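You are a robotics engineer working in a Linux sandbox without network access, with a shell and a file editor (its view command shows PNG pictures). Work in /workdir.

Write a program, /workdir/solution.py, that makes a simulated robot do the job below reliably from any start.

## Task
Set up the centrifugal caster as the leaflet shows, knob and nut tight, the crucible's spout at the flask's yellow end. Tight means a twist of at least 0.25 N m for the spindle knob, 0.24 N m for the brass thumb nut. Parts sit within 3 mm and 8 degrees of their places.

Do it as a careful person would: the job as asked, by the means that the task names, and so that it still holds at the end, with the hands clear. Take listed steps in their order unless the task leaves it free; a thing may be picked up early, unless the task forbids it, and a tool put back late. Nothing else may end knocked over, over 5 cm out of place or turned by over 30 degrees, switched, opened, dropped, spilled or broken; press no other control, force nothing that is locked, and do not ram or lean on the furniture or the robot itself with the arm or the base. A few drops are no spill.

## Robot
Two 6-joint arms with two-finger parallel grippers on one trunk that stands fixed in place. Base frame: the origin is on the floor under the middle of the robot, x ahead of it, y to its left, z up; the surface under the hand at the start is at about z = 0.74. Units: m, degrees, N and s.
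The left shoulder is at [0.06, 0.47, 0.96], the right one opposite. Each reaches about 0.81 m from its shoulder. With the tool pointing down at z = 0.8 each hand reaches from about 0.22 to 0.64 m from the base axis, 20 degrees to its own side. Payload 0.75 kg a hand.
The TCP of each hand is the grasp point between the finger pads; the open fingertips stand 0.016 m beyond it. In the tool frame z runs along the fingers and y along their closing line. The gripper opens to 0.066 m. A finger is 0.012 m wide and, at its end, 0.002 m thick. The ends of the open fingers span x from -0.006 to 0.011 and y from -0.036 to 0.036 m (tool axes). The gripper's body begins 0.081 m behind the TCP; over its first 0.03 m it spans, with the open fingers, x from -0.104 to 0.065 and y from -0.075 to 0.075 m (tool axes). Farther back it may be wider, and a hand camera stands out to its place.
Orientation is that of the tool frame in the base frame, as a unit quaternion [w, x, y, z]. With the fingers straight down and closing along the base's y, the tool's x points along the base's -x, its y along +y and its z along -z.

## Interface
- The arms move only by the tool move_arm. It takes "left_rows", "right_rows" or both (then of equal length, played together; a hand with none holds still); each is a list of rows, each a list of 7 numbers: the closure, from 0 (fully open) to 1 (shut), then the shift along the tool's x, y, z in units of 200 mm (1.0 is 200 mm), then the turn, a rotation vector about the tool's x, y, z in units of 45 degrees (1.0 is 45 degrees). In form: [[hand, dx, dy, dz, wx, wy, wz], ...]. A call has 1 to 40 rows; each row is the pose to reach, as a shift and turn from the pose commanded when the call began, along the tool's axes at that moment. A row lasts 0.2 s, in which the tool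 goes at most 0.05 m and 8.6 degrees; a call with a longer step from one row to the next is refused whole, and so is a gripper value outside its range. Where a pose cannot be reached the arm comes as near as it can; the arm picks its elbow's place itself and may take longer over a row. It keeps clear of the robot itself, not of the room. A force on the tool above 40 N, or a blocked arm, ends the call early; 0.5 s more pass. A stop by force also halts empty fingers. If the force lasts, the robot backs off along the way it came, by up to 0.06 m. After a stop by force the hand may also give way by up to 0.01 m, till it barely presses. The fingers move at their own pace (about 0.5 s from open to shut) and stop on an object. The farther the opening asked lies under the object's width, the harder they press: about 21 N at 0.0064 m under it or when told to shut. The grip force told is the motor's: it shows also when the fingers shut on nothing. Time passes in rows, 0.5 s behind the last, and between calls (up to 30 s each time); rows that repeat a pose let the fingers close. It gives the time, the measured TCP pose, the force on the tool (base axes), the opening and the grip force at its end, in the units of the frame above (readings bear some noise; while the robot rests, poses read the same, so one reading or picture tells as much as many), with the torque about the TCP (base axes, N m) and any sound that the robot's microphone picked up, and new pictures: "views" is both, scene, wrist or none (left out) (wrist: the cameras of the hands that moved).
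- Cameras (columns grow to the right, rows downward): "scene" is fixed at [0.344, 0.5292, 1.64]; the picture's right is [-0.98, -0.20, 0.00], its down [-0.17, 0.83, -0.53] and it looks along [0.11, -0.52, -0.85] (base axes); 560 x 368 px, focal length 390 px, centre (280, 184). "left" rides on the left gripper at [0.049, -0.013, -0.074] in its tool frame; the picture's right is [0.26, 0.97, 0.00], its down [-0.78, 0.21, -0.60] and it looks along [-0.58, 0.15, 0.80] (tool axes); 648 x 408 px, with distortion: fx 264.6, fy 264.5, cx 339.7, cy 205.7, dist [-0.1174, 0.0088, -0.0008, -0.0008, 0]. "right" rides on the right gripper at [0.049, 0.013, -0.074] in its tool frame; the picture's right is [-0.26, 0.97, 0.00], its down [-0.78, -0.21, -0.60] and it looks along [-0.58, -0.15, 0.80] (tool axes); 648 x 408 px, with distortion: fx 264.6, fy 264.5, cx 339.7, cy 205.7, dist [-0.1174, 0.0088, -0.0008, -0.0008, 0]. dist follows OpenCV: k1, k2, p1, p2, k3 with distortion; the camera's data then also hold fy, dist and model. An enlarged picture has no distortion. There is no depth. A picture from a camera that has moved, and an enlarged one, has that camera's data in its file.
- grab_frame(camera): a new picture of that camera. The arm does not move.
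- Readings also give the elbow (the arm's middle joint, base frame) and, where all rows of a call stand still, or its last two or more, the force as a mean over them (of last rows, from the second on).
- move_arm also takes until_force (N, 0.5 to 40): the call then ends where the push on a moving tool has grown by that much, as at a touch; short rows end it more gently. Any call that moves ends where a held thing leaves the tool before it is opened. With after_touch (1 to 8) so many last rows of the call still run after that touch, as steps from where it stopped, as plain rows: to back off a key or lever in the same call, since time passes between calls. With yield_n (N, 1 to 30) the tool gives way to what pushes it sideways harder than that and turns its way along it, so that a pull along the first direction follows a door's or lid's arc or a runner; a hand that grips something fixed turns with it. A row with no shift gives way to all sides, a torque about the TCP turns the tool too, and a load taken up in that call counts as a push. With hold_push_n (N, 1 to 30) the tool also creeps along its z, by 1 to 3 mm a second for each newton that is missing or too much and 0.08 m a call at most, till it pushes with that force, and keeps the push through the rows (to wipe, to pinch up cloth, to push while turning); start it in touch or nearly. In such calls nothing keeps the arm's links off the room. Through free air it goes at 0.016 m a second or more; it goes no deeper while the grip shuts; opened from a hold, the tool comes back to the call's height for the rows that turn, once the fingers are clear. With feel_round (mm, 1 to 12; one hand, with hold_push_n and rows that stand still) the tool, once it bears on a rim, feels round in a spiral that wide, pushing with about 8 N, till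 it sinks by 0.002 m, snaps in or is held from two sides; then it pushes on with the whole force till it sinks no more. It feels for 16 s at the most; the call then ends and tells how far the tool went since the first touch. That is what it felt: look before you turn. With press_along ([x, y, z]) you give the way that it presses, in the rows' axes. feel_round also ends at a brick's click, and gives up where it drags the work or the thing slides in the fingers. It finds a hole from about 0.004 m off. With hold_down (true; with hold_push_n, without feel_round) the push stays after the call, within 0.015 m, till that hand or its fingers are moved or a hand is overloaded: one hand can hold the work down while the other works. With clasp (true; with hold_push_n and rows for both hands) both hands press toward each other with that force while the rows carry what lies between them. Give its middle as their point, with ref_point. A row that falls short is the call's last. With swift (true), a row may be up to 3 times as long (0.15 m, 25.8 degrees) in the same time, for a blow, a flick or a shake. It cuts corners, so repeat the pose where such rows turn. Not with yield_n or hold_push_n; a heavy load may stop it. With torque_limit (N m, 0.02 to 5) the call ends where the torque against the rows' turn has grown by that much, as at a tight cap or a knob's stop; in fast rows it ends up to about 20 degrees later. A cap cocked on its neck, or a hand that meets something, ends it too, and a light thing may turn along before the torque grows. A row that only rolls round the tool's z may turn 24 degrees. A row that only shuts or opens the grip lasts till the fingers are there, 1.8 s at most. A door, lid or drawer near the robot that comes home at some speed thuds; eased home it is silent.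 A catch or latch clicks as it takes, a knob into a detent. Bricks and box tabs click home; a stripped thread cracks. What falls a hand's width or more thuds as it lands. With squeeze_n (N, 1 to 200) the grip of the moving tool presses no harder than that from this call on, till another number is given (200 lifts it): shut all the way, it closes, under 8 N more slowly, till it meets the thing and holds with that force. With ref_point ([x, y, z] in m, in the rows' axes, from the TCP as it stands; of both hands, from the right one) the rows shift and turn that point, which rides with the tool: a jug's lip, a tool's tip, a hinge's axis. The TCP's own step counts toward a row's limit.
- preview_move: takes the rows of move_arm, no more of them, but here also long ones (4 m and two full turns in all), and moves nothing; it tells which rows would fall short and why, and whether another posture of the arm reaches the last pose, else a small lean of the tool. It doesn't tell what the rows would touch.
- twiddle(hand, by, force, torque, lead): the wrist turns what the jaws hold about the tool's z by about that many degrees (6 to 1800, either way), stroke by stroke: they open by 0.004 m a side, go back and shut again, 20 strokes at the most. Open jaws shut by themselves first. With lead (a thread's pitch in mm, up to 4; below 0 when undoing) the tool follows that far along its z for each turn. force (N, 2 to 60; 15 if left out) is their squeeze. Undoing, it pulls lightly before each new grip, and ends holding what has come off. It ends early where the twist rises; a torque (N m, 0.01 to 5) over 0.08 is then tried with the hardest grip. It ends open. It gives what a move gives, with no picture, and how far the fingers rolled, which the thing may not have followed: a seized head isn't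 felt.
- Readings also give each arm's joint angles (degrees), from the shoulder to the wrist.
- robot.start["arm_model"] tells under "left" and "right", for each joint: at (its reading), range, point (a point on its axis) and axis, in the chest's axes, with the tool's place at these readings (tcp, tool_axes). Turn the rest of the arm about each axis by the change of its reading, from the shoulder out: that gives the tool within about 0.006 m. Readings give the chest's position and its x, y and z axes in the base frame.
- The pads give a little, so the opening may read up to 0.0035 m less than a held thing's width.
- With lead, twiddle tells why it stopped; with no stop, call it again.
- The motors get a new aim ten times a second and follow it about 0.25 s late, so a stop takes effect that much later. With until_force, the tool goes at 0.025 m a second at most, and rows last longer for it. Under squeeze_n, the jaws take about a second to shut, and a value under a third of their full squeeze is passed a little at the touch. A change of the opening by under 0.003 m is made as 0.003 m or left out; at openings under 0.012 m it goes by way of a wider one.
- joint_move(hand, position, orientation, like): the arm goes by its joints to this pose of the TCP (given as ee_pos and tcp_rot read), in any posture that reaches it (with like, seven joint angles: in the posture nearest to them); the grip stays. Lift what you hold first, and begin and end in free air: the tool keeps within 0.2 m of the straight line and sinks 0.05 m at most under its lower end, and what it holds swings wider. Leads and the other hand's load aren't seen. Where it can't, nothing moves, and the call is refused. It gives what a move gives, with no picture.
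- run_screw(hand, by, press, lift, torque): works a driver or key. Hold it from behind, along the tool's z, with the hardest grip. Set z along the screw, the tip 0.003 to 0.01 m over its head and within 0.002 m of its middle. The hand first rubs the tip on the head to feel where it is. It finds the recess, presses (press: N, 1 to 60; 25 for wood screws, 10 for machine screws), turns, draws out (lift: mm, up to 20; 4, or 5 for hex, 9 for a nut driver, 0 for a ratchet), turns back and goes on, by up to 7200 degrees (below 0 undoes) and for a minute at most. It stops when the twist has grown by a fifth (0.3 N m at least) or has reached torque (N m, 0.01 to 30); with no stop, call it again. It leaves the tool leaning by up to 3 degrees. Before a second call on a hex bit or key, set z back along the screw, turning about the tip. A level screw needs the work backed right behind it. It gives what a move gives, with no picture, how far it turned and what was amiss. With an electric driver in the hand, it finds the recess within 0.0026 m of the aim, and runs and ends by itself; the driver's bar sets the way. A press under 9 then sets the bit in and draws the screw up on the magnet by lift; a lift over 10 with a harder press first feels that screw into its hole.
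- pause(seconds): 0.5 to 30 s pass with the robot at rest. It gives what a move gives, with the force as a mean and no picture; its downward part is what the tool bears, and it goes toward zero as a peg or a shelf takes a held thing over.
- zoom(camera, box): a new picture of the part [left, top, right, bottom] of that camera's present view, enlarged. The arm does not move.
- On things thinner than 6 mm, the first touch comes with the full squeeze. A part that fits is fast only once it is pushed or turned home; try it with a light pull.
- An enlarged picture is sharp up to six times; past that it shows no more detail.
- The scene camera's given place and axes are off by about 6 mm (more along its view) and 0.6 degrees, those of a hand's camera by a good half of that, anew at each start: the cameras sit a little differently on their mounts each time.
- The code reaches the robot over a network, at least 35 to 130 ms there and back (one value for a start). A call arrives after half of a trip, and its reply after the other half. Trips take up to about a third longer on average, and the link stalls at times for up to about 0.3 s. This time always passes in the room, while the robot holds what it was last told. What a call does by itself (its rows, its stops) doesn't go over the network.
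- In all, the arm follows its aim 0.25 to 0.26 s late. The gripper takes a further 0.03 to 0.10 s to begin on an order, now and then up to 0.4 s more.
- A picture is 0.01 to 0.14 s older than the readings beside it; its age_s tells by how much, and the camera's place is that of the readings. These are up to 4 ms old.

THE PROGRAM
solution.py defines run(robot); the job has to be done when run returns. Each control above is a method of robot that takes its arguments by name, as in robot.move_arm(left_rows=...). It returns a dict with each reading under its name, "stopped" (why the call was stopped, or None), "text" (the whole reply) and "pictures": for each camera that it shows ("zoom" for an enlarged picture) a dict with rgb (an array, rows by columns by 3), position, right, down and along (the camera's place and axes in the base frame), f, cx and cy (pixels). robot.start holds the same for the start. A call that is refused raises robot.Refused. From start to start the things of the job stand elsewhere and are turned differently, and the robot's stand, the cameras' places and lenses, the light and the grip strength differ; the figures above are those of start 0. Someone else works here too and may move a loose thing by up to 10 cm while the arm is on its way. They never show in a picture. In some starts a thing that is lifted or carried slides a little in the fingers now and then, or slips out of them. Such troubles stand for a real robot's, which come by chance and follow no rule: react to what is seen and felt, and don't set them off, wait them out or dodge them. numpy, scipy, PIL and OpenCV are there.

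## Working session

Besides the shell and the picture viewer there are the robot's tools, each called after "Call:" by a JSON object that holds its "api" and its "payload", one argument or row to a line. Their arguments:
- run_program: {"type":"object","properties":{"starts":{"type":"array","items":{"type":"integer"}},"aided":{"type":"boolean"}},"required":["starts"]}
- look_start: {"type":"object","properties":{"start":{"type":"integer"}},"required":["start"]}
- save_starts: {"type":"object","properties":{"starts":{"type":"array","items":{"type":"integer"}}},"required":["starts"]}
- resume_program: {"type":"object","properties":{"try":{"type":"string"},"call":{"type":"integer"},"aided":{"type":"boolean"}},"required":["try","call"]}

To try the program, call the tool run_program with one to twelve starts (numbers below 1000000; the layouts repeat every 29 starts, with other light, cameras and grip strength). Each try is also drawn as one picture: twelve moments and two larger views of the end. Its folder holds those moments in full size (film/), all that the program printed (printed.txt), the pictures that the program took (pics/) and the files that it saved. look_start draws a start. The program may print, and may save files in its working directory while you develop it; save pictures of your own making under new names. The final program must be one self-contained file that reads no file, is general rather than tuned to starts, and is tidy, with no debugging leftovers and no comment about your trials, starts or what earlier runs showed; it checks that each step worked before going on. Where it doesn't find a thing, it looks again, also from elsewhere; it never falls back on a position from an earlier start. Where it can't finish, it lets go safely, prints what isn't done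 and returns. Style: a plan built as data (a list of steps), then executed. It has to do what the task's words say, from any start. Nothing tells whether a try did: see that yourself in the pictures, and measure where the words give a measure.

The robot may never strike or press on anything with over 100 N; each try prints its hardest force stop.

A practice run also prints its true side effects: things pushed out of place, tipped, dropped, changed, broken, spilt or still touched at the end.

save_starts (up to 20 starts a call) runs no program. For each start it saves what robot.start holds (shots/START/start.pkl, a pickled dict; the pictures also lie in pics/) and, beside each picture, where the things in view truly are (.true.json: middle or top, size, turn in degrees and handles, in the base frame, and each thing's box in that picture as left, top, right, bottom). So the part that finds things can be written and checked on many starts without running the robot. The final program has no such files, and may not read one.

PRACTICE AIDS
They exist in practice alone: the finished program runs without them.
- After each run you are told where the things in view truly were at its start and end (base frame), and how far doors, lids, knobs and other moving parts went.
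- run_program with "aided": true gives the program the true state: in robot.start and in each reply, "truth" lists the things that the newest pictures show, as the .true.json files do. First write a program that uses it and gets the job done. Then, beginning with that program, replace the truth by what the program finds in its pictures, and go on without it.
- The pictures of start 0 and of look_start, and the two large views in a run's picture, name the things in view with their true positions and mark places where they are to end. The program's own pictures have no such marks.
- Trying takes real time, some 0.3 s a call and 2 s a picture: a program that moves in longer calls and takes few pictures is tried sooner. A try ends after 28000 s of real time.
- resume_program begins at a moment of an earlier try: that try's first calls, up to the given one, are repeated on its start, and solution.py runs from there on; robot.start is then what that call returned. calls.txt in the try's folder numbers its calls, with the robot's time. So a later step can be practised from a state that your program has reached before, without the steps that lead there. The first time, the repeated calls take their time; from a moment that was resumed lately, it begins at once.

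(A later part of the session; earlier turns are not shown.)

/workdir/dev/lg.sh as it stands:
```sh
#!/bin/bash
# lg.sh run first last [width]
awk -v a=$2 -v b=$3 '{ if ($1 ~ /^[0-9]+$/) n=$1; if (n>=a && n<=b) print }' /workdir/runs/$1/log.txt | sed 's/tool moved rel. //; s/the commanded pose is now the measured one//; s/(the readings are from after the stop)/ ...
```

```bash
cd /workdir; cat src/i_skills.py
```

```text
# ------------------------------------------------------------------ the skills

PITCH = 1.5 * MM
PLAY = slack(0.4, 0.2, 0.1, 1.5)
JOINT_DRAG = 0.15
# Tries at getting a part onto a pin: how far short of the pin it is aimed, how wide it sweeps, how deep it presses.
RUBS = np.array([(0, 3.5, 5.5), (2.5, 4.5, 6.5), (0, 3, 8), (3, 6, 6), (1, 4, 9), (2, 8, 7)]) * MM


class Seat(namedtuple("Seat", "anchor place entries loose aside swing")):
    """A part's place on the base or the arm, and the way there as the plan gives it."""

    @property
    def T(self):
        return self.anchor.T @ self.place

    def turned(self, angle):
        return self._replace(place=self.place @ pose(R=rz(angle)))

    def holding(self, hand, height, short=0.0):
        """The tool's pose that holds its part at this height over the seat, or so much nearer to the shoulder."""
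        tool = self.T @ pose(UP * height) @ inv(hand.held.T)
        return pose(short * unit((hand.shoulder - wrist_of(tool)) * (1, 1, 0))) @ tool

    def miss(self, hand):
        return between(self.T, hand.T @ hand.held.T)

    def catches(self, T):
        """Whether a part at T is on the seat's pin or within its rim."""
        miss = between(self.T, T)
        return norm(miss[:2]) < 6 * MM and -0.01 < miss[2] < self.entries[0] - 3 * MM

    def bears(self, T):
        """Whether a part at T sits on the seat; one that is down on its pins is centred by them."""
        miss = between(self.T, T)
        return norm(miss[:2]) < (2.5 if self.loose else 5) * MM and abs(miss[2]) < 3 * MM and norm(miss[3:]) < 6 * DEG

    def mishaps(self):
        """Groups of poses in which a part may be stuck over the seat: tilted, or swung round its first pin."""
        tilts = [np.eye(3)] + [turn(rz(k * np.pi / 4)[:, 0] * a * DEG) for k, a in product(range(8), (10, 22))]
        stuck = [[self.T @ pose(UP * height, tilt) for tilt in tilts]
                 for height in np.arange(0, self.entries[0] + 6 * MM, 5 * MM)]
        swung = [[self.T @ pose(UP * height * MM, ry(tilt * DEG) @ rz(yaw * DEG)) for yaw in range(0, 360, 5)]
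                 for height, tilt in ((5, -10), (0, 0), (9, 0)) if self.swing]
        return swung + stuck


class Fitter(Workplace):
    """Takes parts from the bench and puts them on the caster."""

    # -------------------------------------------------------------- taking and letting go

    def approach(self, hand, part, grasp):
        self.set_jaws(hand, grasp.opening)
        tight = [height for height in np.arange(0.06, 0.15, 0.02)
                 if min(self.clearance(hand, backed(part.T, grasp, height), grasp.opening, part)) < 0.012]
        self.travel(hand, backed(part.T, grasp, max(tight, default=0.04) + 0.02))
        if tight:
            self.look_at_caster(hand, self.rotor or self.base, hand.T[:3, 3], 0.012)
        for height, near, doubt in ((60, 15, 15), (24, 4, 5), (4, 3, 3)):
            hand.go(backed(part.T, grasp, height * MM), near * MM, near * MM, 0.01)
            if not self.sight(hand, part, doubt * MM):
                self.miss(part, hand)
                raise Trouble(f"the {part.name} is not where it was")
        hand.go(part.T @ grasp.G, 1.5 * MM, 1.2 * MM, 3 * MM)
        if norm(between(hand.T, part.T @ grasp.G)[:3]) > 4 * MM:
            self.misgrasps[part.name, hand, grasp.width] += 1
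            raise Trouble(f"the fingers do not get to the {part.name}")

    def pinch(self, hand, part, grasp):
        hand.grip(0.0)
        if abs(hand.gap + 1 * MM - grasp.width) > 3.5 * MM:
            self.misgrasps[part.name, hand, grasp.width] += 1
            raise Trouble(f"the fingers missed the {part.name}")

    def grab(self, part, move):
        hand, grasp = move.hand, move.grasp
        self.approach(hand, part, grasp)
        self.pinch(hand, part, grasp)
        middle = apply(inv(hand.T) @ part.T @ grasp.G, PAD)
        part.T, part.held = pose((0, -middle[1], 0)) @ inv(hand.T) @ part.T, True
        hand.held, hand.grasp, hand.load = part, grasp, part.load

    def lift(self, hand):
        part, grasp, lying = hand.held, hand.grasp, hand.T @ hand.held.T
        away = backed(hand.T @ inv(grasp.G), grasp, 0.04 if grasp.slant else 0.022)
        hand.follow(hand.line(away, 8 * MM), free=False)
        if hand.T[2, 3] < away[2, 3] - 0.013 and hand.effort(hand.q, hand.load) > 0.88:
            hand.strength *= min(hand.effort(hand.q, hand.load), 0.98)
            self.set_down(hand, flattened(hand.T @ part.T, lying[2, 3]))
            raise Trouble(f"the {part.name} is too heavy to lift from there")
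        self.check_held(hand)

    def check_held(self, hand):
        near = apply(hand.held.T, hand.held.shape.skin)
        self.find_held(hand, hand.picture(near[norm(near) < 0.1], 8 * MM))

    def let_go(self, hand):
        hand.grip(release_opening(hand.grasp))
        hand.empty()

    def lay_down(self, hand, goal):
        self.travel(hand, raised(goal, 0.02) @ inv(hand.held.T))
        try:
            self.check_held(hand)
        except Trouble:
            if not hand.holds():
                raise
        self.set_down(hand, goal)

    def set_down(self, hand, goal):
        part = hand.held
        hand.follow(hand.line(raised(goal, -2 * MM) @ inv(part.T), 4 * MM), free=False)
        if apply(hand.T @ part.T, part.shape.corners)[:, 2].min() > goal[2, 3] + 7 * MM:
            self.obstacles.append(Body(part.name, goal))
            raise Trouble(f"something lies where the {part.name} was to be laid")
        self.let_go(hand)
        part.T = flattened(part.T, goal[2, 3])
        hand.rise(0.03, 0.01)
        if not self.sight(hand, part, 8 * MM):
            self.miss(part, hand)
            raise Trouble(f"the {part.name} did not stay where it was laid")

    def shift(self, part, move):
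        """Take a part to another place on the bench."""
        self.grab(part, move)
        self.lift(move.hand)
        self.lay_down(move.hand, move.goal)

    def slide(self, part, move):
        """Draw a part nearer while the bench bears most of it."""
        self.grab(part, move)
        move.hand.load *= 0.35
        self.set_down(move.hand, move.goal)

    def put_aside(self, hand):
        grasp = hand.grasp._replace(G=inv(hand.held.T))
        move = stopover(self, Body(hand.held.name, hand.T @ hand.held.T), [Move(0, hand, grasp, None)])
        if not move.hand:
            raise Trouble(f"there is no place to lay the {hand.held.name} down")
        self.lay_down(hand, move.goal)

    def lower_anywhere(self, hand):
        """Let the held part down onto whatever is under it."""
        while apply(hand.T @ hand.held.T, hand.held.shape.corners)[:, 2].min() > BENCH + 3 * MM:
            height = hand.T[2, 3]
            hand.rise(-6 * MM)
            if hand.T[2, 3] > height - 2 * MM:
                break
        self.let_go(hand)

    # -------------------------------------------------------------- putting parts on the caster

    def caster(self):
        return {self.base: slack(), self.rotor: PLAY} if self.rotor else {self.base: slack()}

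    def around(self, hand, body, spot):
        """Points of a body near a spot, and as far from it as it takes to see some past what is held."""
        skin = apply(body.T, body.shape.skin)
        shown = apply(body.T, outline(hand.view, hand.T, body, self.screens(hand))[0])
        return np.vstack([skin[norm(skin - spot) < 0.07], shown[norm(shown - spot).argsort()[:90]]])

    def look_at_caster(self, hand, body, spot, doubt):
        focus = self.around(hand, body, spot)
        return len(focus) > 0 and self.look(hand, {body: None, **self.caster()}, doubt, focus)

    def look_at_seat(self, hand, seat, doubt):
        return self.look_at_caster(hand, seat.anchor, seat.T[:3, 3], doubt)

    def hover(self, hand, seat):
        """Bring the held part over its seat, coming from the shoulder's side and looking on the way."""
        self.travel(hand, hand.eased(seat.holding(hand, seat.entries[0] + 0.03, seat.aside + 3 * MM)))
        seen = self.look_at_seat(hand, seat, 0.012)
        for height, short, near, pace in ((17, 0.4 * seat.aside, 4, 8), (7, 0, 2.5, 4)):
            hand.go(seat.holding(hand, seat.entries[0] + height * MM, short), near * MM, 4 * MM, pace * MM, 3)
            seen |= self.look_at_seat(hand, seat, near * MM if seen else 0.012)
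        if not (seen or seat.aside):
            raise Trouble(f"the caster's {seat.anchor.name} does not show as it should")

    def bring(self, hand, seat, height):
        heights = np.linspace(seat.miss(hand)[2], height, len(hand.line(seat.holding(hand, height), 2.5 * MM)) + 1)
        hand.follow([hand.eased(seat.holding(hand, z)) for z in heights[1:]], free=False)

    def enter(self, hand, seat):
        """Get the held part onto each pin, and past each rim, that it meets on its way down."""
        ways, tries = [(0, 0, 0)] * 3 * seat.loose + list(RUBS), Counter()
        while True:
            miss = seat.miss(hand)
            ahead = seat.entries[seat.entries < miss[2] + 7 * MM * norm(miss[3:5]) + 2.5 * MM]
            first = len(ahead) == len(seat.entries)
            if not first and norm(miss[:2]) > 7 * MM:
                raise Trouble(f"the {hand.held.name} has come down beside its seat")
            if not len(ahead):
                return
            entry = ahead[0]
            if tries[entry] == len(ways) or tries[entry] > 1 and not first and norm(miss[3:5]) > 7 * DEG:
                raise Trouble(f"the {hand.held.name} does not go on")
            if tries[entry] and miss[2] > entry - 1.8 * MM or miss[2] > entry + 9 * MM:
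                self.bring(hand, seat, entry + 6 * MM)
                self.look_at_seat(hand, seat, 2 * MM)
            short, radius, press = ways[tries[entry]]
            if radius:
                height = min(seat.miss(hand)[2], entry + 0.5 * MM)
                hand.rub(seat.holding(hand, height, short * first), hand.held.T[:3, 3], radius, press)
            else:
                self.bring(hand, seat, entry - 6 * MM)
            self.look_at_seat(hand, seat, 2 * MM)
            tries[entry] += 1

    def easiest_swing(self, hand, seat):
        """How far the held part is best turned from its seat on the way onto its first pin."""
        def cost(angle):
            tool = seat.turned(angle).holding(hand, seat.entries[0] + 0.02)
            strain = strain_at(hand, hand.grasp, tool @ hand.held.T, 0.0, hand.load)
            return strain + 2 * abs(angle) if self.passes(hand, tool, 0.015) else np.inf

        return seat.swing and min((seat.swing * k / 3 for k in (0, 1, -1, 2, -2, 3, -3)), key=cost)

    def swing_back(self, hand, seat, swing):
        """Get the held part down its first pin, turned as it is, and turn it back above the last."""
        turned = seat.turned(swing)._replace(entries=seat.entries[:-1])
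        height = seat.entries[-1] + (5 if abs(swing) < 2 * seat.swing else 15) * MM
        self.enter(hand, turned)
        self.bring(hand, turned, height)
        self.look_at_seat(hand, seat, 2 * MM)
        for angles in np.linspace(swing, 0, round(abs(swing) / (8 * DEG)) * 8).reshape(-1, 8):
            hand.follow([hand.eased(seat.turned(angle).holding(hand, height)) for angle in angles], free=False)
            self.look_at_seat(hand, seat, 2 * MM)

    def lower(self, hand, seat):
        """Lower the held part onto its seat, a piece at a time, working it loose where it sticks."""
        lowest = 0.0 if seat.loose else -2 * MM
        for _ in range(8):
            height = max(seat.miss(hand)[2] - 0.016, lowest)
            self.bring(hand, seat, height)
            if seat.miss(hand)[2] > height + 6 * MM:
                hand.rub(seat.holding(hand, seat.miss(hand)[2]), hand.held.T[:3, 3], *RUBS[0, 1:])
                self.look_at_seat(hand, seat, 2 * MM)
            if seat.miss(hand)[2] < (3 if height == lowest else 1.5) * MM:
                return

    def centre(self, hand, seat):
        """Lift the held part and set it down again till it is in the middle of its seat."""
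        for near in np.linspace(0.9, 1.8, 8) * MM:
            self.look_at_seat(hand, seat, 2 * MM)
            if norm(seat.miss(hand)[:2]) < near:
                return
            hand.follow([raised(hand.T, 3 * MM)] + [seat.holding(hand, height * MM) for height in (4, 4, 4, 2, 0.5)],
                        free=False)

    def mount(self, hand, seat):
        """Put the held part on its seat and let go."""
        swing = seat.miss(hand)[5]
        if not seat.catches(hand.T @ hand.held.T):
            self.lift(hand)
            swing = self.easiest_swing(hand, seat)
            self.hover(hand, seat.turned(swing))
        if seat.swing:
            self.swing_back(hand, seat, swing)
        self.enter(hand, seat)
        self.lower(hand, seat)
        if seat.loose:
            self.centre(hand, seat)
        self.let_go(hand)

    def inspect(self, hand, part, seat, pinned=False):
        """Rise till a part shows on its seat, or till two looks agree on where it is stuck or tilted.
        Of one that was let go down on its pins, fewer edges will do."""
        free, astray = {part: slack(2, 3, 2, 6 * (part.kind.symmetry < ROUND)), **self.caster()}, []
        guesses, foot = [[part.T]] + seat.mishaps(), part.shape.skin[norm(part.shape.skin) < 0.04]
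        for _ in range(5):
            hand.rise(0.025, 6 * MM)
            part.T, screens = seat.T, self.screens(hand)
            if not in_sight(hand.view, hand.T, part, screens, 0.4):
                continue
            self.look_at_seat(hand, seat, 4 * MM)
            focus = np.vstack([apply(seat.T, part.shape.corners), self.around(hand, seat.anchor, seat.T[:3, 3])])
            if (self.look(hand, free, 3 * MM, focus) or pinned and part.support > 0.3) and seat.bears(part.T):
                return
            focus = np.vstack([focus, apply(raised(seat.T, seat.entries[0]), part.shape.corners)])
            picture = hand.picture(apply(inv(hand.T), focus), 0.015)
            settle(picture, hand.T, part, [[T] for T in astray] + guesses, screens, 0.015)
            if apply(inv(seat.T) @ part.T, foot)[:, 2].min() > -3.5 * MM and self.measure(hand, picture, free, 6):
                if seat.bears(part.T) or any(norm(apply(part.T - T, foot)).mean() < 4 * MM for T in astray):
                    return
                astray.append(part.T)
        part.T = seat.T
        self.miss(part, hand)
        raise Trouble(f"the {part.name} does not show on its seat")

    def search_seat(self, part, seat):
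        """Look whether a part that has gone missing is on its seat."""
        spot = seat.T[:3, 3]
        for hand, _ in self.pictures(view for hand in self.hands_by(spot) for view in self.views_of(hand, spot)[:1]):
            self.look_at_seat(hand, seat, 0.012)
            self.lost.remove(part)
            self.loose.append(part)
            with suppress(Trouble):
                return self.inspect(hand, part, seat)

    def nudge_arm(self, goal):
        """Turn the arm to the middle of its play on the drive pin, by shutting the fingers on its rod."""
        def skew(doubt):
            focus = apply(self.base.T, self.base.shape.corners)
            seen = self.look(hand, {self.rotor: None, **self.caster()}, doubt, focus)
            return seen * abs(between(goal, self.rotor.T)[5])

        on_rod = [grasp for grasp in grasps("arm", True) if grasp.G[0, 3] < -0.1 and abs(grasp.G[1, 1]) > 0.9]
        options = [Move(grasp.cost + strain_at(hand, grasp, goal), hand, grasp, goal)
                   for hand, grasp in product(self.hands, on_rod)
                   if min(self.clearance(hand, goal @ grasp.G, grasp.opening)) > 5 * MM]
        cost, hand, grasp, _ = min(options, key=itemgetter(0), default=NO_MOVE)
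        if cost == np.inf:
            return
        self.set_jaws(hand, grasp.opening)
        self.travel(hand, backed(goal, grasp, 0.06))
        for doubt in (12, 2, 2, 2):
            if skew(doubt * MM) < 0.45 * DEG:
                break
            hand.go(goal @ grasp.G, 3 * MM, 6 * MM, 8 * MM)
            skew(4 * MM)
            hand.go(goal @ grasp.G, 0.7 * MM)
            hand.grip(0.0)
            hand.grip(grasp.opening)
            self.rotor.T = goal
        hand.rise(0.03, 0.01)

    # -------------------------------------------------------------- turning a thread

    def stroke_for(self, part, seat):
        """The hand, the grasp and the arc round the part's axis for the longest easy stroke."""
        best, yaws = (0.0, None, None, None), np.arange(-24, 24) * 7.5 * DEG
        for hand, lean in product(self.hands, LEANS[LEANS > 0]):
            grasp = grasp_for(PINCHES[part.name][0], 0.0, lean)
            arc = []
            for yaw in yaws:
                easy = strain_at(hand, grasp, pose(part.T[:3, 3], rz(yaw))) < 3 and \
                    crowding(self, hand, part, grasp, pose(seat.T[:3, 3], rz(yaw)), False) < 2.5
                arc = (arc + [yaw])[-17:] if easy else []
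                worth = len(arc) - 2 * grasp.cost
                if len(arc) > 3 and (worth > best[0] or not best[1]):
                    best = worth, hand, grasp, (arc[-1], arc[0])
        if not best[1]:
            raise Trouble(f"no hand can turn the {part.name}")
        return best[1:]

    def swing(self, hand, part, grasp, first, last):
        """Take the hand round the part's axis. Gives the twist against it at the end."""
        yaws = np.linspace(first, last, int(abs(last - first) / (7.6 * DEG)) + 2)[1:]
        aims, _ = hand.leads([hand.readings_for(pose(part.T[:3, 3], rz(yaw)) @ grasp.G) for yaw in yaws])
        hand.send(aims + aims[-1:] * 2)
        return hand.reply[hand.side + "_ft_torque"][2]

    def screw(self, part, seat, twist):
        """Turn a knob or nut down its thread, stroke by stroke, till it takes more than this twist."""
        hand, grasp, (first, last) = self.stroke_for(part, seat)
        self.approach(hand, part, grasp._replace(G=inv(part.T) @ pose(part.T[:3, 3], rz(first)) @ grasp.G))
        readings, peaks = [], 0
        for _ in range(int(10 * 2 * np.pi / (first - last))):
            self.look(hand, {part: slack(0.3, 2, 0.1, 15), **self.caster()}, 3 * MM)
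            near = between(seat.T, part.T)[2] < 2 * MM
            self.pinch(hand, part, grasp)
            drag = np.clip(np.percentile(readings, 30), 0.05, 0.25) if len(readings) > 4 else JOINT_DRAG
            yaw, felt = first, [0.0]
            while yaw > last + DEG and min(felt[-2:]) < 1.8 * twist:
                here, yaw = yaw, max(last, yaw - (4 if peaks or max(felt) > 0.08 else 15) * DEG) if near else last
                felt.append(self.swing(hand, part, grasp, here, yaw) - drag)
            hand.grip(grasp.opening)
            readings += [felt[1] + drag] * (not near)
            peaks += near * min(2, sum(torque > 1.05 * twist for torque in felt))
            if near and min(felt[-2:]) > 1.8 * twist or peaks >= 6:
                hand.rise(0.025, 6 * MM)
                return
            part.T = part.T @ pose(UP * PITCH * (yaw - first) / (2 * np.pi), rz(yaw - first))
            self.swing(hand, part, grasp, yaw, first)
            hand.go(pose(part.T[:3, 3], rz(first)) @ grasp.G, 2 * MM, 2 * MM, 3 * MM)
        raise Trouble(f"the {part.name} does not get tight")
```

```bash
cd /workdir; cat src/a_geom.py src/e_hand.py
```

```text
from collections import Counter, namedtuple
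from contextlib import contextmanager, suppress
from functools import cached_property, lru_cache
from heapq import heappop, heappush
from itertools import dropwhile, islice, product
from operator import itemgetter

import cv2
import numpy as np
from scipy.spatial import ConvexHull, KDTree
from scipy.spatial.transform import Rotation

MM = 0.001
DEG = np.pi / 180
BENCH = 0.74
UP = np.array([0.0, 0.0, 1.0])


# ------------------------------------------------------------------ poses

def rx(a):
    c, s = np.cos(a), np.sin(a)
    return np.array([[1, 0, 0], [0, c, -s], [0, s, c]])


def ry(a):
    c, s = np.cos(a), np.sin(a)
    return np.array([[c, 0, s], [0, 1, 0], [-s, 0, c]])


def rz(a):
    c, s = np.cos(a), np.sin(a)
    return np.array([[c, -s, 0], [s, c, 0], [0, 0, 1]])


def turn(vector):
    return cv2.Rodrigues(np.asarray(vector, float))[0]


def rotvec(R):
    return Rotation.from_matrix(R).as_rotvec()


def pose(p=(0, 0, 0), R=None):
    T = np.eye(4)
    T[:3, 3] = p
    if R is not None:
        T[:3, :3] = R
    return T


def inv(T):
    return pose(-T[:3, :3].T @ T[:3, 3], T[:3, :3].T)


def apply(T, points):
    return np.asarray(points) @ T[:3, :3].T + T[:3, 3]


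def step(x):
    """The pose of a shift and a rotation vector."""
    return pose(x[:3], turn(x[3:]))


def between(A, B):
    """The shift and the rotation vector that lead from A to B, in A's axes."""
    D = inv(A) @ B
    return np.r_[D[:3, 3], rotvec(D[:3, :3])]


def raised(T, dz):
    return pose(UP * dz) @ T


def norm(v):
    return np.linalg.norm(v, axis=-1)


def unit(v):
    return v / np.maximum(norm(v), 1e-12)[..., None]


def wrap(a, period=2 * np.pi):
    return (a + period / 2) % period - period / 2


def yaw_of(T):
    return np.arctan2(T[1, 0], T[0, 0])


def tilt_of(T):
    return np.arccos(np.clip(T[2, 2], -1, 1))


# ------------------------------------------------------------------ the robot's arms

UPPER_ARM, FOREARM, HAND, KINK = 0.3059, 0.3, 0.1997, 11.31 * DEG
JOINT_RANGE = np.array([[-170, -100, 28.5, -150, 10, -173], [170, 69.5, 170, 150, 124, 173]]) * DEG
FLANGE = np.array([[0, 0, 1.0], [0, 1, 0], [-1, 0, 0]])
DOWN = np.diag([-1.0, 1, -1])
WIDEST = 0.066
TRUNK_FRONT, TRUNK_TOP = 0.178, 0.847
SHOULDER_TORQUE, HEAVY = 12.0, 0.5
OUTERMOST = np.vstack([oblong(-15, 15, -75, 75, -81), oblong(0, 59, -25, 25, -80), oblong(-24, 24, -56, 56, -45),
                       oblong(-104, 30, -25, 25, -105), oblong(-30, 30, -25, 25, -150)]) * MM


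class Trouble(Exception):
    """Something did not go as planned."""


def chain(shoulder, q):
    """The tool's pose at these joint angles, and a point on each joint's axis with that axis."""
    R0 = rz(q[0])
    elbow = shoulder + R0 @ ry(q[1] + KINK) @ UP * UPPER_ARM
    R2 = R0 @ ry(q[1] + q[2] - np.pi / 2)
    wrist = elbow + R2[:, 0] * FOREARM
    R4 = R2 @ rx(q[3]) @ ry(q[4])
    T = pose(wrist + R4[:, 0] * HAND, R4 @ rx(q[5]) @ FLANGE)
    return T, [shoulder, shoulder, elbow, wrist, wrist, wrist], [UP, R0[:, 1], R0[:, 1], R2[:, 0], R4[:, 1], R4[:, 0]]


def jacobian(shoulder, q):
    """How the tool shifts and turns, in its own axes, with each joint."""
    T, points, axes = chain(shoulder, q)
    return np.c_[np.cross(axes, T[:3, 3] - points) @ T[:3, :3], axes @ T[:3, :3]].T


def wrist_of(T):
    return T[:3, 3] - HAND * T[:3, 2]


def joints_for(shoulder, T):
    w = wrist_of(T) - shoulder
    d = np.clip(norm(w), 0.05, UPPER_ARM + FOREARM - 1e-4)
    waist = np.arctan2(w[1], w[0])
    lift = np.arctan2(norm(w[:2]), w[2]) - np.arccos((UPPER_ARM ** 2 + d * d - FOREARM ** 2) / (2 * UPPER_ARM * d))
    bend = np.pi - np.arccos((UPPER_ARM ** 2 + FOREARM ** 2 - d * d) / (2 * UPPER_ARM * FOREARM))
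    M = (rz(waist) @ ry(lift + bend - np.pi / 2)).T @ T[:3, :3] @ FLANGE.T
    return np.array([waist, lift - KINK, bend + KINK, np.arctan2(M[1, 0], -M[2, 0]),
                     np.arccos(np.clip(M[0, 0], -1, 1)), np.arctan2(M[0, 1], M[0, 2])])


def tool_turn(heading=0.0, lean=0.0, cant=0.0):
    """Fingers down, then leaned so that they point toward a heading, and canted to one side."""
    return rz(heading) @ rx(cant) @ ry(-lean) @ DOWN


class Errors:
    """What the pictures have told about the readings: offsets of the six joints and a shift in the
    room, as a Gaussian process over the posture, the load and the time."""

    def __init__(self):
        self.states, self.slopes, self.values, self.noises = np.zeros((0, 8)), [], [], []
        self.weights = np.zeros((0, 9))
        self.count = 0

    @staticmethod
    def kernel(a, b):
        apart = a[:, None] - b
        near = np.exp(-0.5 * (norm(apart[..., :6])[..., None] / (20 * DEG)) ** 2)
        lately = 0.6 ** abs(apart[..., 7:])
        load = (a[:, None, 6:7] * b[:, 6:7]) * np.array([0, 1, 1, 0.5, 0.5, 0])
        joints = 3 ** 2 + 1.2 ** 2 * np.exp(-0.5 * (apart[..., :6] / (35 * DEG)) ** 2) + 0.2 ** 2 * near + 4 * load
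        shift = np.array([15, 15, 3]) ** 2 + 0.7 ** 2 * near + 0.5 ** 2 * lately
        return np.concatenate([(joints + 0.1 ** 2 * lately) * DEG ** 2, shift * MM ** 2], -1)

    def at(self, q, load):
        return (self.kernel(np.r_[q, load, self.count][None], self.states)[0] * self.weights).sum(0)

    def learn(self, q, load, slope, value, noise):
        self.count += 1
        self.states = np.vstack([self.states, np.r_[q, load, self.count]])[-60:]
        self.slopes, self.values, self.noises = (
            (old + [new])[-60:] for old, new in ((self.slopes, slope), (self.values, value), (self.noises, noise)))
        J, n = np.array(self.slopes), len(self.states)
        K = np.einsum("aik,abk,bjk->aibj", J, self.kernel(self.states, self.states), J, optimize=True)
        K[np.arange(n), :, np.arange(n)] += self.noises
        solved = np.linalg.solve(K.reshape(6 * n, 6 * n), np.ravel(self.values))
        self.weights = np.einsum("aik,ai->ak", J, solved.reshape(n, 6))


class Hand:
    """An arm with its gripper and camera. Poses given to it and taken from it are true ones."""

    def __init__(self, robot, side):
        self.robot, self.side = robot, side
        self.sign = 1 if side == "left" else -1
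        self.shoulder = np.array([0.06, 0.47 * self.sign, 0.96])
        self.flip = np.array([-self.sign, 1, 1, -self.sign, 1, -self.sign])
        self.errors, self.held, self.grasp, self.load, self.opening = Errors(), None, None, 0.0, WIDEST
        self.extra_sag, self.extra_rub, self.strength = np.zeros(6), np.zeros(6), SHOULDER_TORQUE
        self.read(robot.start)
        self.aim, self.aim_known = self.q, False
        self.lens = robot.start["pictures"][side]
        self.told_mount = self.mount = inv(self.read_pose(self.q)) @ camera_pose(self.lens)
        self.view, self.offset_sums = Picture(self.lens, self.mount), 0.1 * np.eye(6, 7)
        self.home = pose((0.28, 0.42 * self.sign, 1.06), DOWN)

    def read_pose(self, q):
        return chain(self.shoulder, q)[0]

    def true_pose(self, q):
        error = self.errors.at(q, self.load)
        return pose(error[6:]) @ self.read_pose(q + error[:6])

    def readings_for(self, T):
        q = joints_for(self.shoulder, T)
        for _ in range(3):
            error = self.errors.at(q, self.load)
            q = joints_for(self.shoulder, pose(-error[6:]) @ T) - error[:6]
        return q

    @property
    def T(self):
        return self.true_pose(self.q)

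    def read(self, reply):
        self.reply = reply
        self.gap = reply[self.side + "_finger_gap"]
        self.q = np.delete(reply[self.side + "_joint angles"], 2) * DEG * self.flip
        turned = Rotation.from_quat(np.roll(reply[self.side + "_tcp_rot"], -1)).as_matrix()
        self.sharpen(pose(reply[self.side + "_ee_pos"], turned), 0.04 * DEG)

    def read_camera(self, camera):
        """Take in the camera's given place, less its steady offsets from the tool's readings."""
        read, seen = self.read_pose(self.q), camera @ inv(self.told_mount)
        slope = np.c_[read[:3, :3], np.eye(3)]
        self.offset_sums += slope.T @ np.c_[slope, (seen - read)[:3, 3]]
        offsets = np.linalg.solve(self.offset_sums[:, :6], self.offset_sums[:, 6])
        self.sharpen(pose(-slope @ offsets) @ seen, 0.1 * DEG)

    def sharpen(self, T, doubt):
        """Bring the joint readings into line with a reading of the tool's pose."""
        weights = 1 / slack(0.12, 0.12, 0.06, 0.06)
        J = jacobian(self.shoulder, self.q) * weights[:, None]
        miss = between(self.read_pose(self.q), T) * weights
        self.q = self.q + np.linalg.solve(J.T @ J + np.eye(6) / doubt ** 2, J.T @ miss)

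    def learn(self, T, covariance):
        """Take in that a picture shows the tool at T."""
        error = self.errors.at(self.q, self.load)
        for _ in range(2):
            guess = pose(error[6:]) @ self.read_pose(self.q + error[:6])
            slope = np.c_[jacobian(self.shoulder, self.q + error[:6]), np.r_[guess[:3, :3].T, np.zeros((3, 3))]]
            miss = between(guess, T)
            value = miss + slope @ error
            spread = np.r_[[(2 * DEG) ** 2] * 6, [(5 * MM) ** 2] * 3][:, None] * slope.T
            error = error + spread @ np.linalg.solve(slope @ spread + covariance, miss)
        self.errors.learn(self.q, self.load, slope, value, covariance)

    def lag(self, q, way):
        """How far the soft joints stay from their aim when they come from below (1) or above (-1)."""
        T, points, axes = chain(self.shoulder, q)
        sinks = -np.cross(axes, T[:3, 3] - points)[:, 2]
        out = norm((points[3] - self.shoulder)[:2])
        sag = sinks * (np.array([0, 0, 0.8, 2.2, 2.0, 0]) + self.load * np.array([0, 2.1, 3.5, 9, 9, 0]))
        sag[1] += 3.1 * out
        rub = np.array([0.14, 0.55 + 0.47 * sag[1], 0.45, 0.15, 0.2, 0.2])
        return (sag - way * rub) * DEG + self.extra_sag - way * self.extra_rub

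    def send(self, aims, openings=None, **options):
        """Play these joint aims, one a row."""
        rows, last = [], self.aim
        for aim, opening in zip(aims, openings or [self.opening] * len(aims)):
            x = between(self.read_pose(last), self.read_pose(aim))
            count = int(max(norm(x[:3]) / 0.047, norm(x[3:]) / (8.2 * DEG))) + 1
            rows += [(last + (aim - last) * k / count, opening) for k in range(1, count + 1)]
            last = aim
        for first in range(0, len(rows), 40):
            part, origin = rows[first:first + 40], self.read_pose(self.aim)
            options[self.side + "_rows"] = [
                np.r_[1 - opening / WIDEST, between(origin, self.read_pose(aim)) / slack(200, 200, 45, 45)].tolist()
                for aim, opening in part]
            self.read(self.robot.move_arm(**options))
            self.aim, self.opening = part[-1]
            if self.reply["stopped"] or "out of reach" in self.reply["text"]:
                self.aim, self.aim_known = self.q, False
            if self.reply["stopped"]:
                raise Trouble(f"the {self.side} arm stopped: {self.reply['stopped']}")

    def jump(self, q):
        """Go by the joints, after which the motors' aim is known exactly."""
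        T = self.read_pose(q)
        self.read(self.robot.joint_move(
            hand=self.side, position=T[:3, 3].tolist(), like=np.insert(q * self.flip / DEG, 2, 0).tolist(),
            orientation=np.roll(Rotation.from_matrix(T[:3, :3]).as_quat(), 1).tolist()))
        self.aim, self.aim_known = q, True

    def renew_aim(self):
        if not self.aim_known:
            self.jump(np.clip(self.q - self.lag(self.q, 0), *JOINT_RANGE))

    def leads(self, path):
        """The aims that lead the joints through these readings, and the way that each goes last."""
        way, aims = np.zeros(6), []
        for last, q in zip([self.q] + path, path):
            way = np.clip(way + (q - last) / (0.08 * DEG), -1, 1)
            aims.append(np.clip(q - self.lag(q, way), *JOINT_RANGE))
        return aims, way

    def paced(self, path):
        """These readings, with more between them where the shoulder lifts with most of its strength."""
        steps = []
        for last, q in zip([self.q] + path, path):
            stride = np.interp(self.effort(last, self.load), (0.7, 0.8, 0.9), (12, 3, 1)) * DEG
            steps += list(np.linspace(last, q, int(max(0, last[1] - q[1]) / stride) + 2)[1:])
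        return steps

    def follow(self, poses, free=True):
        """Go through these poses, one a row, and ease off so that the joints stay where they are.
        In free air a share of the miss is allowed for from then on."""
        poses = [T if self.reaches(T) else self.eased(T) for T in poses]
        path = self.paced([self.readings_for(T) for T in poses])
        aims, way = self.leads(path)
        self.send(aims + [aims[-1], np.clip(path[-1] - self.lag(path[-1], 0), *JOINT_RANGE)])
        if free:
            self.aim_known &= abs(self.q - path[-1])[[0, 3, 4, 5]].max() < 1.6 * DEG
            if norm(self.T[:3, 3] - poses[-1][:3, 3]) > 0.015:
                self.aim_known, self.extra_sag, self.extra_rub = False, np.zeros(6), np.zeros(6)
                raise Trouble(f"the {self.side} hand was held up")
            miss = 0.25 * np.clip(self.q - path[-1], -0.6 * DEG, 0.6 * DEG) * self.aim_known
            miss[1] *= way[1] > 0 or self.lifts(self.q, self.load)
            self.extra_sag += miss
            self.extra_rub[1] -= miss[1] * way[1]
            self.renew_aim()

    def line(self, T, pace=0.02):
        """Poses from here to T, with the wrist on a straight line."""
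        start = self.T
        x = between(start, T)
        count = int(max(norm(x[:3]) / pace, norm(x[3:]) / (6 * DEG))) + 1
        return [pose(wrist_of(start) * (1 - t) + wrist_of(T) * t, start[:3, :3] @ turn(x[3:] * t)) @ pose(UP * HAND)
                for t in np.arange(1, count + 1) / count]

    def go(self, T, across=5 * MM, height=6 * MM, pace=0.02, tries=7):
        """Go straight to T and correct till the tool is within these distances of it, aiming beyond it where
        friction keeps the tool too high or too low."""
        beyond = 0.0
        for attempt in range(tries):
            goal = self.eased(T)
            miss = self.T[:3, 3] - goal[:3, 3]
            if norm(miss[:2]) < across and abs(miss[2]) < height and norm(between(self.T, goal)[3:]) < 1.2 * DEG:
                break
            if attempt > 1:
                beyond -= 0.5 * np.clip(miss[2], -3 * MM, 3 * MM)
                across, height = across + 0.3 * MM, height + 0.5 * MM
            self.follow(self.line(raised(goal, beyond), pace))

    def rub(self, T, point, radius, press):
        """Go to T and aim `press` lower, sweeping a point of the tool to and fro in one direction after another.
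        The shoulder presses; under a heavy load, which would take it too far, the elbow does."""
        heavy = self.load > HEAVY
        q = self.readings_for(raised(self.eased(raised(T, -press), heavy), 0 if heavy else press))
        true, points, axes = chain(self.shoulder, q + self.errors.at(q, self.load)[:6])
        lever = np.c_[np.cross(axes, apply(true, point) - points), axes @ true[:3, 2]].T
        t = np.arange(1, 39)[:, None]
        sweeps = radius * np.sin(t * np.pi / 4) * np.c_[np.cos(t * np.pi / 38), np.sin(t * np.pi / 38), 0 * t]
        rolls = radius / 0.17 * np.sin(t * np.pi / 2.6)
        wiggle = np.c_[0 * t, 0 * t, np.linalg.solve(lever[:, 2:], np.c_[sweeps, rolls].T).T]
        aim = q - self.lag(q, np.eye(6)[2 if heavy else 1])
        aim[1] -= 0 if heavy else press / lever[2, 1]
        self.send(list(np.clip(self.aim + np.minimum(t / 6, 1) * (aim + wiggle - self.aim), *JOINT_RANGE)) + [aim])

    def effort(self, q, load):
        """The share of its strength that the shoulder needs to lift the arm with a load."""
        T, points, _ = chain(self.shoulder, q)
        out = ([points[2], points[3], T[:3, 3]] - self.shoulder) @ rz(q[0])[:, 0]
        return out @ (9.5, 8.0, 3.5 + 9.81 * load) / self.strength

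    def lifts(self, q, load):
        return self.effort(q, load) < 0.96

    def reaches(self, T):
        _, lift, bend, *_ = self.readings_for(T)
        return lift < JOINT_RANGE[1, 1] and bend > JOINT_RANGE[0, 2] + 1.5 * DEG

    def gets_to(self, T):
        """Whether the way to T spares the shoulder a lift that is beyond it with what it holds now."""
        return self.lifts(self.q, self.load) or not self.held or \
            self.readings_for(raised(T, self.T[2, 3] - T[2, 3] - 0.03))[1] > self.q[1]

    def tipped(self, T, pivot, angle):
        """T, tipped about a point away from the shoulder."""
        return pose(pivot, turn(unit(np.cross(UP, wrist_of(T) - self.shoulder)) * angle)) @ pose(-pivot) @ T

    def eased(self, T, shoulder_rests=False):
        """T, tipped about the held part or the fingertips as far as it takes to reach it and to spare the
        shoulder a lift that is beyond it."""
        pivot, angles = (T @ self.held.T if self.held else T)[:3, 3], np.arange(-15, 5) * DEG
        _, lift, bend, *_ = np.transpose([self.readings_for(self.tipped(T, pivot, angle)) for angle in angles])
        resting, farthest = np.interp([self.q[1], JOINT_RANGE[1, 1] - DEG], np.maximum.accumulate(lift), angles)
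        straightest = np.interp(-JOINT_RANGE[0, 2] - 2.5 * DEG, -bend, angles)
        wanted = resting if shoulder_rests or resting > 0 and not self.lifts(self.q, self.load) else 0.0
        return self.tipped(T, pivot, min(wanted, farthest, straightest))

    def rise(self, height, pace=0.02):
        self.follow(self.line(self.eased(raised(self.T, height)), pace), free=False)

    def grip(self, opening):
        if opening != self.opening:
            self.send([self.aim], [opening])

    def holds(self):
        return self.gap > max(self.grasp.width - 6 * MM, 0.5 * MM)

    def empty(self):
        self.held.T, self.held.held = self.T @ self.held.T, False
        self.held, self.load = None, 0.0

    def strain(self, T, load=0.0, lifting=False):
        """How awkward a pose is; infinite where it is out of reach or the load cannot be lifted from it."""
        if norm(wrist_of(T) - self.shoulder) > 0.63:
            return np.inf
        q = self.readings_for(T)
        if (q < JOINT_RANGE[0] + 3 * DEG).any() or (q > JOINT_RANGE[1] - np.array([3, 1, 3, 3, 3, 3]) * DEG).any():
            return np.inf
        room, effort = self.trunk_room(q), self.effort(q, load)
        if room < 4 * MM or lifting and effort > 0.965:
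            return np.inf
        q = q / DEG
        nearness = np.maximum(0, [q[1] - 66.5, (60 - q[2]) / 18, abs(q[3]) / 70, (40 - q[4]) / 20, abs(q[5]) / 130,
                                  2 - room / 0.008])
        return nearness @ nearness + (25 if lifting else 8) * max(0, effort - 0.88)

    def trunk_room(self, q):
        x, _, z = apply(self.read_pose(q), OUTERMOST).T
        return np.maximum(x - TRUNK_FRONT, z - TRUNK_TOP).min()

    def calibrate(self):
        """Find where the camera sits from where it shows the open fingers."""
        self.grip(WIDEST)
        jaws, here = self.jaws(), np.eye(4)
        picture = self.picture(oblong(0, 0, -0.036, 0.036, 0.01), 0.012)
        snap(picture, here, jaws, [pose(self.mount[:3, 2] * d * MM) for d in range(-15, 16, 3)], (), 0.012)
        for reach in (25, 10):
            fit([picture], here, slack(), {jaws: slack(5, 5, 0.07, 0.07)}, reach=reach)
        if jaws.support > 0.65:
            self.view.mount = self.mount = inv(jaws.T) @ self.mount
        return jaws.support > 0.65

    def jaws(self):
        return Body("jaws", np.eye(4), True, jaws_shape(round(self.gap / MM, 1)))

    def picture(self, points=None, margin=0.0):
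        """A picture of the whole view, or enlarged so that it holds these points of the tool frame."""
        if points is None:
            data = self.robot.grab_frame(camera=self.side)["pictures"][self.side]
        else:
            X = apply(inv(self.mount), points)
            X = np.concatenate([X + (a, b, 0) for a in (-margin, margin) for b in (-margin, margin)])
            flat = np.clip(X[:, :2] / np.maximum(X[:, 2:], 0.01), (-1.5, -1), (1.5, 1))
            r2, (k1, k2) = (flat ** 2).sum(1, keepdims=True), self.lens["dist"][:2]
            uv = flat * (1 + k1 * r2 + k2 * r2 ** 2) * self.lens["f"] + (self.lens["cx"], self.lens["cy"])
            whole = np.array(self.lens["rgb"].shape[1::-1])
            size = whole * np.clip((np.ptp(uv, axis=0) / whole).max(), 1 / 6, 0.9)
            corner = np.clip((uv.min(0) + uv.max(0) - size) / 2, 0, whole - size)
            box = np.r_[corner, corner + size].astype(int).tolist()
            data = self.robot.zoom(camera=self.side, box=box)["pictures"]["zoom"]
        self.read_camera(camera_pose(data))
        return Picture(data, self.mount)
```

```bash
cd /workdir; ls runs | tail -30; ls runs/042_start102 | head; cat dev/rec.py; cat dev/drop.py; cat dev/shows.py; cat dev/l.sh
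```

```text
035_start97
036_start97
037_start97
038_start106
038_start126
038_start77
038_start83
038_start85
038_start87
038_start88
038_start89
038_start90
038_start92
038_start93
038_start97
039_start93
040_start126
041_start126
042_start100
042_start101
042_start102
042_start103
042_start104
042_start105
042_start107
042_start94
042_start95
042_start96
042_start98
042_start99
calls.txt
film
film.png
log.pkl
log.txt
pics
printed.txt
solution.py
state_1067.pkl
state_1168.pkl

import pickle, sys, time, traceback, glob, os
np.set_printoptions(precision=4,suppress=True,linewidth=170)
TKIND={'caster arm':'arm','spindle collar':'collar','large counterweight':'large weight','small counterweight':'small weight','crucible carriage':'carriage','crucible':'crucible','flask cradle':'cradle','plaster flask':'flask','spindle knob':'knob','brass thumb nut':'nut'}
class Rec:
    def __init__(s,robot):
        s.robot=robot; s.log=[('start',{},s.strip(robot.start))]; s.start=robot.start; s.Refused=robot.Refused; s.out=sys.stdout; sys.stdout=open('log.txt','w',buffering=1); s.truth={}; s.time=0; s.note(robot.start); s.npic=0; s.call0=0
    def strip(s,r):
        r=dict(r); r['pictures']={c:{k:v for k,v in p.items() if k!='rgb'} for c,p in r.get('pictures',{}).items()}; return r
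    def note(s,r):
        s.time=r.get('time',s.time); s.last=r
    def __getattr__(s,n):
        def f(**k):
            r=getattr(s.robot,n)(**k); s.log.append((n,dict(k),s.strip(r))); s.note(r)
            if r.get('pictures'): s.npic+=1
            if 'out of reach' in r['text']: print('   STOPPED (not really) out of reach')
            if n=='joint_move': print(f'  {s.n} JUMP')
            if r.get('stopped'): print('   STOPPED',n,r['stopped'])
            for l in r['text'].split('\n'):
                if 'sound' in l or 'heard' in l: print('   SOUND',l)
            return r
        return f
    @property
    def n(s): return len(s.log)-1+s.call0
    def tag(s,**k): s.log[-1][2].update(k)
    def save(s): pickle.dump(s.log,open('log.pkl','wb'))
    def tr(s,name): return ' '.join(f"[{t['centre']} y{t['yaw']} t{t['tilt']} z{t['foot_top_z']}]" for t in s.last.get('truth',[]) if TKIND.get(t['name'])==name)
def _ids():
    d={id(v):('g',k) for k,v in globals().items() if isinstance(v,type) and v.__module__==Rec.__module__ or k in ('Grasp','Move','Solid','Task')}
    d[id(R)]=('g','R')
    for k,v in KINDS.items(): d[id(v)]=('k',k); d[id(v.shape)]=('s',k)
    return d
def keep(P,label):
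    d=_ids()
    class Pk(pickle.Pickler):
        def persistent_id(s,o): return d.get(id(o))
    Pk(open(f'state_{R.n}.pkl','wb')).dump(P); print(f'== {label}: call {R.n} t={R.time}')
def restore(run,call):
    class Up(pickle.Unpickler):
        def persistent_load(s,p): return globals()[p[1]] if p[0]=='g' else KINDS[p[1]] if p[0]=='k' else KINDS[p[1]].shape
    R.call0=call
    P=Up(open(f'/workdir/runs/{run}/state_{call}.pkl','rb')).load()
    for h in P.hands: h.__dict__.setdefault('offset_sums',0.1*np.eye(6,7))
    return P
def f1(v,s=1): return '('+' '.join(f'{x*s:.1f}' for x in v)+')'
def dpose(A,B): return f1(B[:3,3]-A[:3,3],1e3)+f1(rotvec(B[:3,:3]@A[:3,:3].T),1/DEG)
def ft(h): return f"F{f1(h.reply[h.side+'_wrist_force'])} M{h.reply[h.side+'_ft_torque']} gap {h.gap*1e3:.1f}/{h.reply[h.side+'_gripper_force']}"
def _wrap(cls,name):
    def deco(g):
        old=getattr(cls,name); setattr(cls,name,lambda *a,**k:g(old,*a,**k))
    return deco
@_wrap(Hand,'follow')
def _(old,h,poses,*a,**k):
    try: return old(h,poses,*a,**k)
    finally: print(f'  {R.n} {h.side[0]} follow {len(poses)} to {f1(poses[-1][:3,3],1e3)} miss {dpose(poses[-1],h.T)} {ft(h)}')
@_wrap(Hand,'rub')
def _(old,h,T,point,r,p):
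    a=apply(h.T,point)-apply(T,point); old(h,T,point,r,p); print(f'  {R.n} {h.side[0]} rub {r*1e3:.1f} {f1(a,1e3)}->{f1(apply(h.T,point)-apply(T,point),1e3)} tilt {tilt_of(h.T@h.held.T)/DEG:.1f} {ft(h)}')
@_wrap(Hand,'grip')
def _(old,h,o,*a,**k):
    n=R.n; old(h,o,*a,**k)
    if R.n>n: print(f'  {R.n} {h.side[0]} grip {o*1e3:.0f} {ft(h)}')
@_wrap(Workplace,'measure')
def _(old,P,h,pic,free,*a,**k):
    b=next(iter(free)); rel=inv(h.T)@b.T; T0=h.T; B0=b.T; ok=old(P,h,pic,free,*a,**k)
    R.log[-1][2].setdefault('fits',[]).append((h.T,h.mount,[(x.name,x.T,x.held) for x in list(free)+[h.held]*bool(h.held)],h.gap))
    print(f'  {R.n} {h.side[0]} pic{R.npic} {b.name} ok={ok} sup {b.support:.2f}/{b.seen} tool moved rel. {dpose(T0,B0@inv(b.T)@h.T)}'); return ok
@_wrap(Workplace,'find_held')
def _(old,P,h,pic):
    b=h.held; T0=b.T
    try: old(P,h,pic)
    finally:
        R.log[-1][2].setdefault('fits',[]).append((h.T,h.mount,[(b.name,b.T,True)],h.gap))
        print(f'  {R.n} {h.side[0]} pic{R.npic} held {b.name} sup {b.support:.2f}/{b.seen} change {dpose(T0,b.T)} at {f1((h.T@b.T)[:3,3],1e3)} tilt {tilt_of(h.T@b.T)/DEG:.1f} true {R.tr(b.name)}')
def run(robot):
    global R
    R=Rec(robot)
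    try: main(R)
    except Exception: traceback.print_exc(file=sys.stdout); print(traceback.format_exc().splitlines()[-1],file=R.out)
    finally: R.save()
MAXTROUBLE=25
_dropped=Counter(); _rng=np.random.default_rng(int(time.time()*1e3)%100000)
@_wrap(Hand,'follow')
def _(old,h,poses,free=True):
    if h.held and free and len(poses)>7 and _dropped[h.held.name]<1:
        _dropped[h.held.name]+=1
        if _rng.random()<PDROP.get(h.held.name,0.5):
            k=int(_rng.integers(2,min(13,len(poses)-1))); aims,_=h.leads([h.readings_for(T) for T in poses[:k+2]]); g=h.gap
            print(f'DROP {h.held.name} at row {k}/{len(poses)} {f1((poses[k-1]@h.held.T)[:3,3],1e3)}'); print(f'[{R.n}] DROP {h.held.name} z {(poses[k-1]@h.held.T)[2,3]-BENCH:.3f}',file=R.out)
            with suppress(Trouble): h.send(aims,[0.0]*(k-1)+[min(WIDEST,g+0.008)]*3)
            h.grip(0.0); raise Trouble('dropped')
    return old(h,poses,free)
@_wrap(Job,'part_for')
def _(old,P,task):
    try: return old(P,task)
    except Trouble as e:
        if 'to be seen' in str(e): R.troubles+=20
        raise
PDROP={'flask':1,'crucible':1,'cradle':0.8,'carriage':0.8,'arm':0.4}
import sys,os,cv2,numpy as np
# shows.py run:call ...
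from lib import *
ims=[];Ls={}
for a in sys.argv[1:]:
    run,c=a.split(':'); run=glob.glob(f'/workdir/runs/{run}')[0].split('/')[-1]
    if run not in Ls: Ls[run]=runlog(run)
    L=Ls[run]; c=int(c)
    while 'file' not in L[c][2]: c-=1
    r=L[c][2]; d=load(r['file'])
    if 'fits' in r and not os.environ.get('RAW'):
        T,mount,bs,gap=r['fits'][-1]; pic=Picture(d,mount)
        im=draw(pic,T,[Body(*b) for b in bs]+[Body('jaws',np.eye(4),True,jaws_shape(round(gap/MM,1)))],s=1,gain=1.25)
    else: im=np.clip(d['rgb'][...,::-1]*1.25,0,255).astype(np.uint8)
    im=cv2.resize(im,(648,408)) if im.shape[:2]!=(408,648) else im.copy()
    cv2.putText(im,f'{run[9:]}:{c}',(5,20),0,0.7,(0,0,255),2); ims.append(im)
k=1 if len(ims)==1 else 2 if len(ims)<5 else 3
while len(ims)%k: ims.append(ims[0]*0)
im=np.vstack([np.hstack(ims[i:i+k]) for i in range(0,len(ims),k)])
if k==3: im=cv2.resize(im,None,fx=.75,fy=.75,interpolation=cv2.INTER_AREA)
cv2.imwrite('/workdir/dev/a.png',im)
#!/bin/bash
/workdir/dev/lg.sh $1 $2 $3 400 | sed 's/M\[[^]]*\] //; s/pic[0-9]* //; s/-0\.0\b/0/g; s/\b0\.0\b/0/g; s/ok=True //; s/follow/f/; s/change //; s/sup //' | cut -c1-${4:-170}
```

```bash
cd /workdir; dev/l.sh 042_start102 745 775 200; ls runs/042_start102/film; ls runs/042_start102/state_*
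```

```text
  745 r f 5 to (511.4 -116.6 856.3) miss (0.1 0.4 -0.5)(0.1 0 0.1) F(2.0 2.1 0) gap 59.5/0
  746 r arm 0.84/500 (-0.2 0 0.2)(-0.1 0 0)
  747 r carriage 0.78/438 (-0.2 -1.1 -0.2)(-0.4 0.3 -0.1)
  INSPECT carriage miss (1.1 -0.3 0.2)(-0.3 -0.4 0.1) 0.78 true [[0.506, -0.113, 0.822] y90.0 t0 z[0.814, 0.83]]
== DONE fit carriage: call 747 t=1243.8
TAKE crucible r cost 0.5 w38 lean 12 cant 0 slant 0 at (470.2 -340.1 740.0) to (510.2 -118.2 822.2)
  748 r f 3 to (511.0 -116.1 875.9) miss (1.2 0.6 0.1)(0 0 -0.1) F(6.0 4.0 -0.7) gap 59.5/0.1
  749 r grip 56 F(6.1 5.1 0) gap 55.7/0.1
  750 r f 32 to (469.7 -339.6 830.5) miss (0 -0.4 0)(0.2 0 -0.3) F(2.9 0.8 -0.4) gap 55.7/0
  751 r crucible 0.91/255 (1.4 0.5 0.7)(-0.1 -0.1 0.2)
  752 r f 4 to (468.5 -340.0 794.5) miss (-1.5 -0.8 1.6)(0.1 0.1 -0.2) F(-5.0 -1.9 -0.3) gap 55.7/0.1
  753 r crucible 0.84/256 (0.3 0.1 0)(0 0.1 0)
  754 r f 3 to (468.0 -340.3 774.5) miss (-1.6 -0.6 -1.5)(-0.1 0.5 0.2) F(-1.9 -0.8 -0.9) gap 55.7/0.1
  755 r crucible 0.79/256 (-0.1 0.1 0.2)(0 0.1 0.1)
  756 r f 2 to (468.1 -340.2 770.4) miss (-0.5 -0.1 -0.8)(-0.1 0.2 -0.1) F(-3.3 -1.3 -1.0) gap 55.7/0
  757 r grip 0 F(-1.4 -0.9 0.6) gap 37.3/21.1
  758 r f 3 to (468.7 -339.7 792.1) miss (2.1 0.4 -0.9)(0 -0.3 -0.1) F(4.9 1.9 -2.0) gap 37.3/20.9
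  759 r held crucible 0.78/255 (0 -0.1 -0.3)(-0.2 0 -0.1) at (471.4 -339.7 761.5) tilt 0.5 true [[0.463, -0.329, 0.779] y137.0 t0 z[0.761, 0.798]]
   STOPPED move_arm stopped in row 8 (right hand): the held thing left the tool; 
  760 r f 8 to (470.8 -339.3 931.2) miss (1.2 0.8 -9.9)(0.1 -0.2 -0.1) F(-2.9 -2.1 -1.5) gap 0/16.1
fit the crucible: the right arm stopped: stopped in row 8 (right hand): the held thing left the tool; 
== RECOVER: call 760 t=1266.1
  761 l grip 60 F(0.5 -0.8 1.1) gap 59.5/0
  762 r grip 12 F(2.7 0.7 1.2) gap 12.0/0.1
  763 JUMP
  764 r grip 66 F(-0.2 -0.9 -0.4) gap 65.8/0.2
  765 r f 14 to (360.0 -320.0 1020.0) miss (-0.1 -1.2 -0.8)(-0.2 0.1 -0.1) F(-1.0 -0.9 -1.4) gap 65.8/0
  767 r f 8 to (420.0 -230.0 1020.0) miss (-0.6 0.2 -0.3)(-0.3 0.1 -0.2) F(-3.7 -3.0 -4.0) gap 65.8/0
  769 r f 12 to (420.0 -450.0 1020.0) miss (1.6 0.9 1.8)(0.1 -0.4 0.1) F(2.1 -0.8 1.2) gap 65.8/0
  771 r f 10 to (520.0 -300.0 1020.0) miss (-0.8 0.3 0.2)(-0.2 0 -0.3) F(-3.6 -1.3 -2.8) gap 65.8/0.1
  773 r f 13 to (290.0 -220.0 1020.0) miss (-0.5 -0.3 1.1)(0.4 -0.2 -0.2) F(-0.1 -1.2 -0.7) gap 65.8/0.1
  775 r f 9 to (220.0 -330.0 1020.0) miss (0.5 0.1 -0.6)(0.1 -0.1 0) F(0.6 0.7 -1.3) gap 65.8/0.1
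00_0s.png
01_56s.png
02_140s.png
03_228s.png
04_446s.png
05_687s.png
06_944s.png
07_1163s.png
08_1600s.png
09_1975s.png
10_2560s.png
11_2747s.png
runs/042_start102/state_1067.pkl
runs/042_start102/state_1168.pkl
runs/042_start102/state_117.pkl
runs/042_start102/state_1273.pkl
runs/042_start102/state_1375.pkl
runs/042_start102/state_144.pkl
runs/042_start102/state_1477.pkl
runs/042_start102/state_149.pkl
runs/042_start102/state_1579.pkl
runs/042_start102/state_1682.pkl
runs/042_start102/state_174.pkl
runs/042_start102/state_20.pkl
runs/042_start102/state_337.pkl
runs/042_start102/state_365.pkl
runs/042_start102/state_391.pkl
runs/042_start102/state_418.pkl
runs/042_start102/state_444.pkl
runs/042_start102/state_55.pkl
runs/042_start102/state_57.pkl
runs/042_start102/state_697.pkl
runs/042_start102/state_723.pkl
runs/042_start102/state_747.pkl
runs/042_start102/state_760.pkl
runs/042_start102/state_79.pkl
runs/042_start102/state_860.pkl
runs/042_start102/state_964.pkl
```

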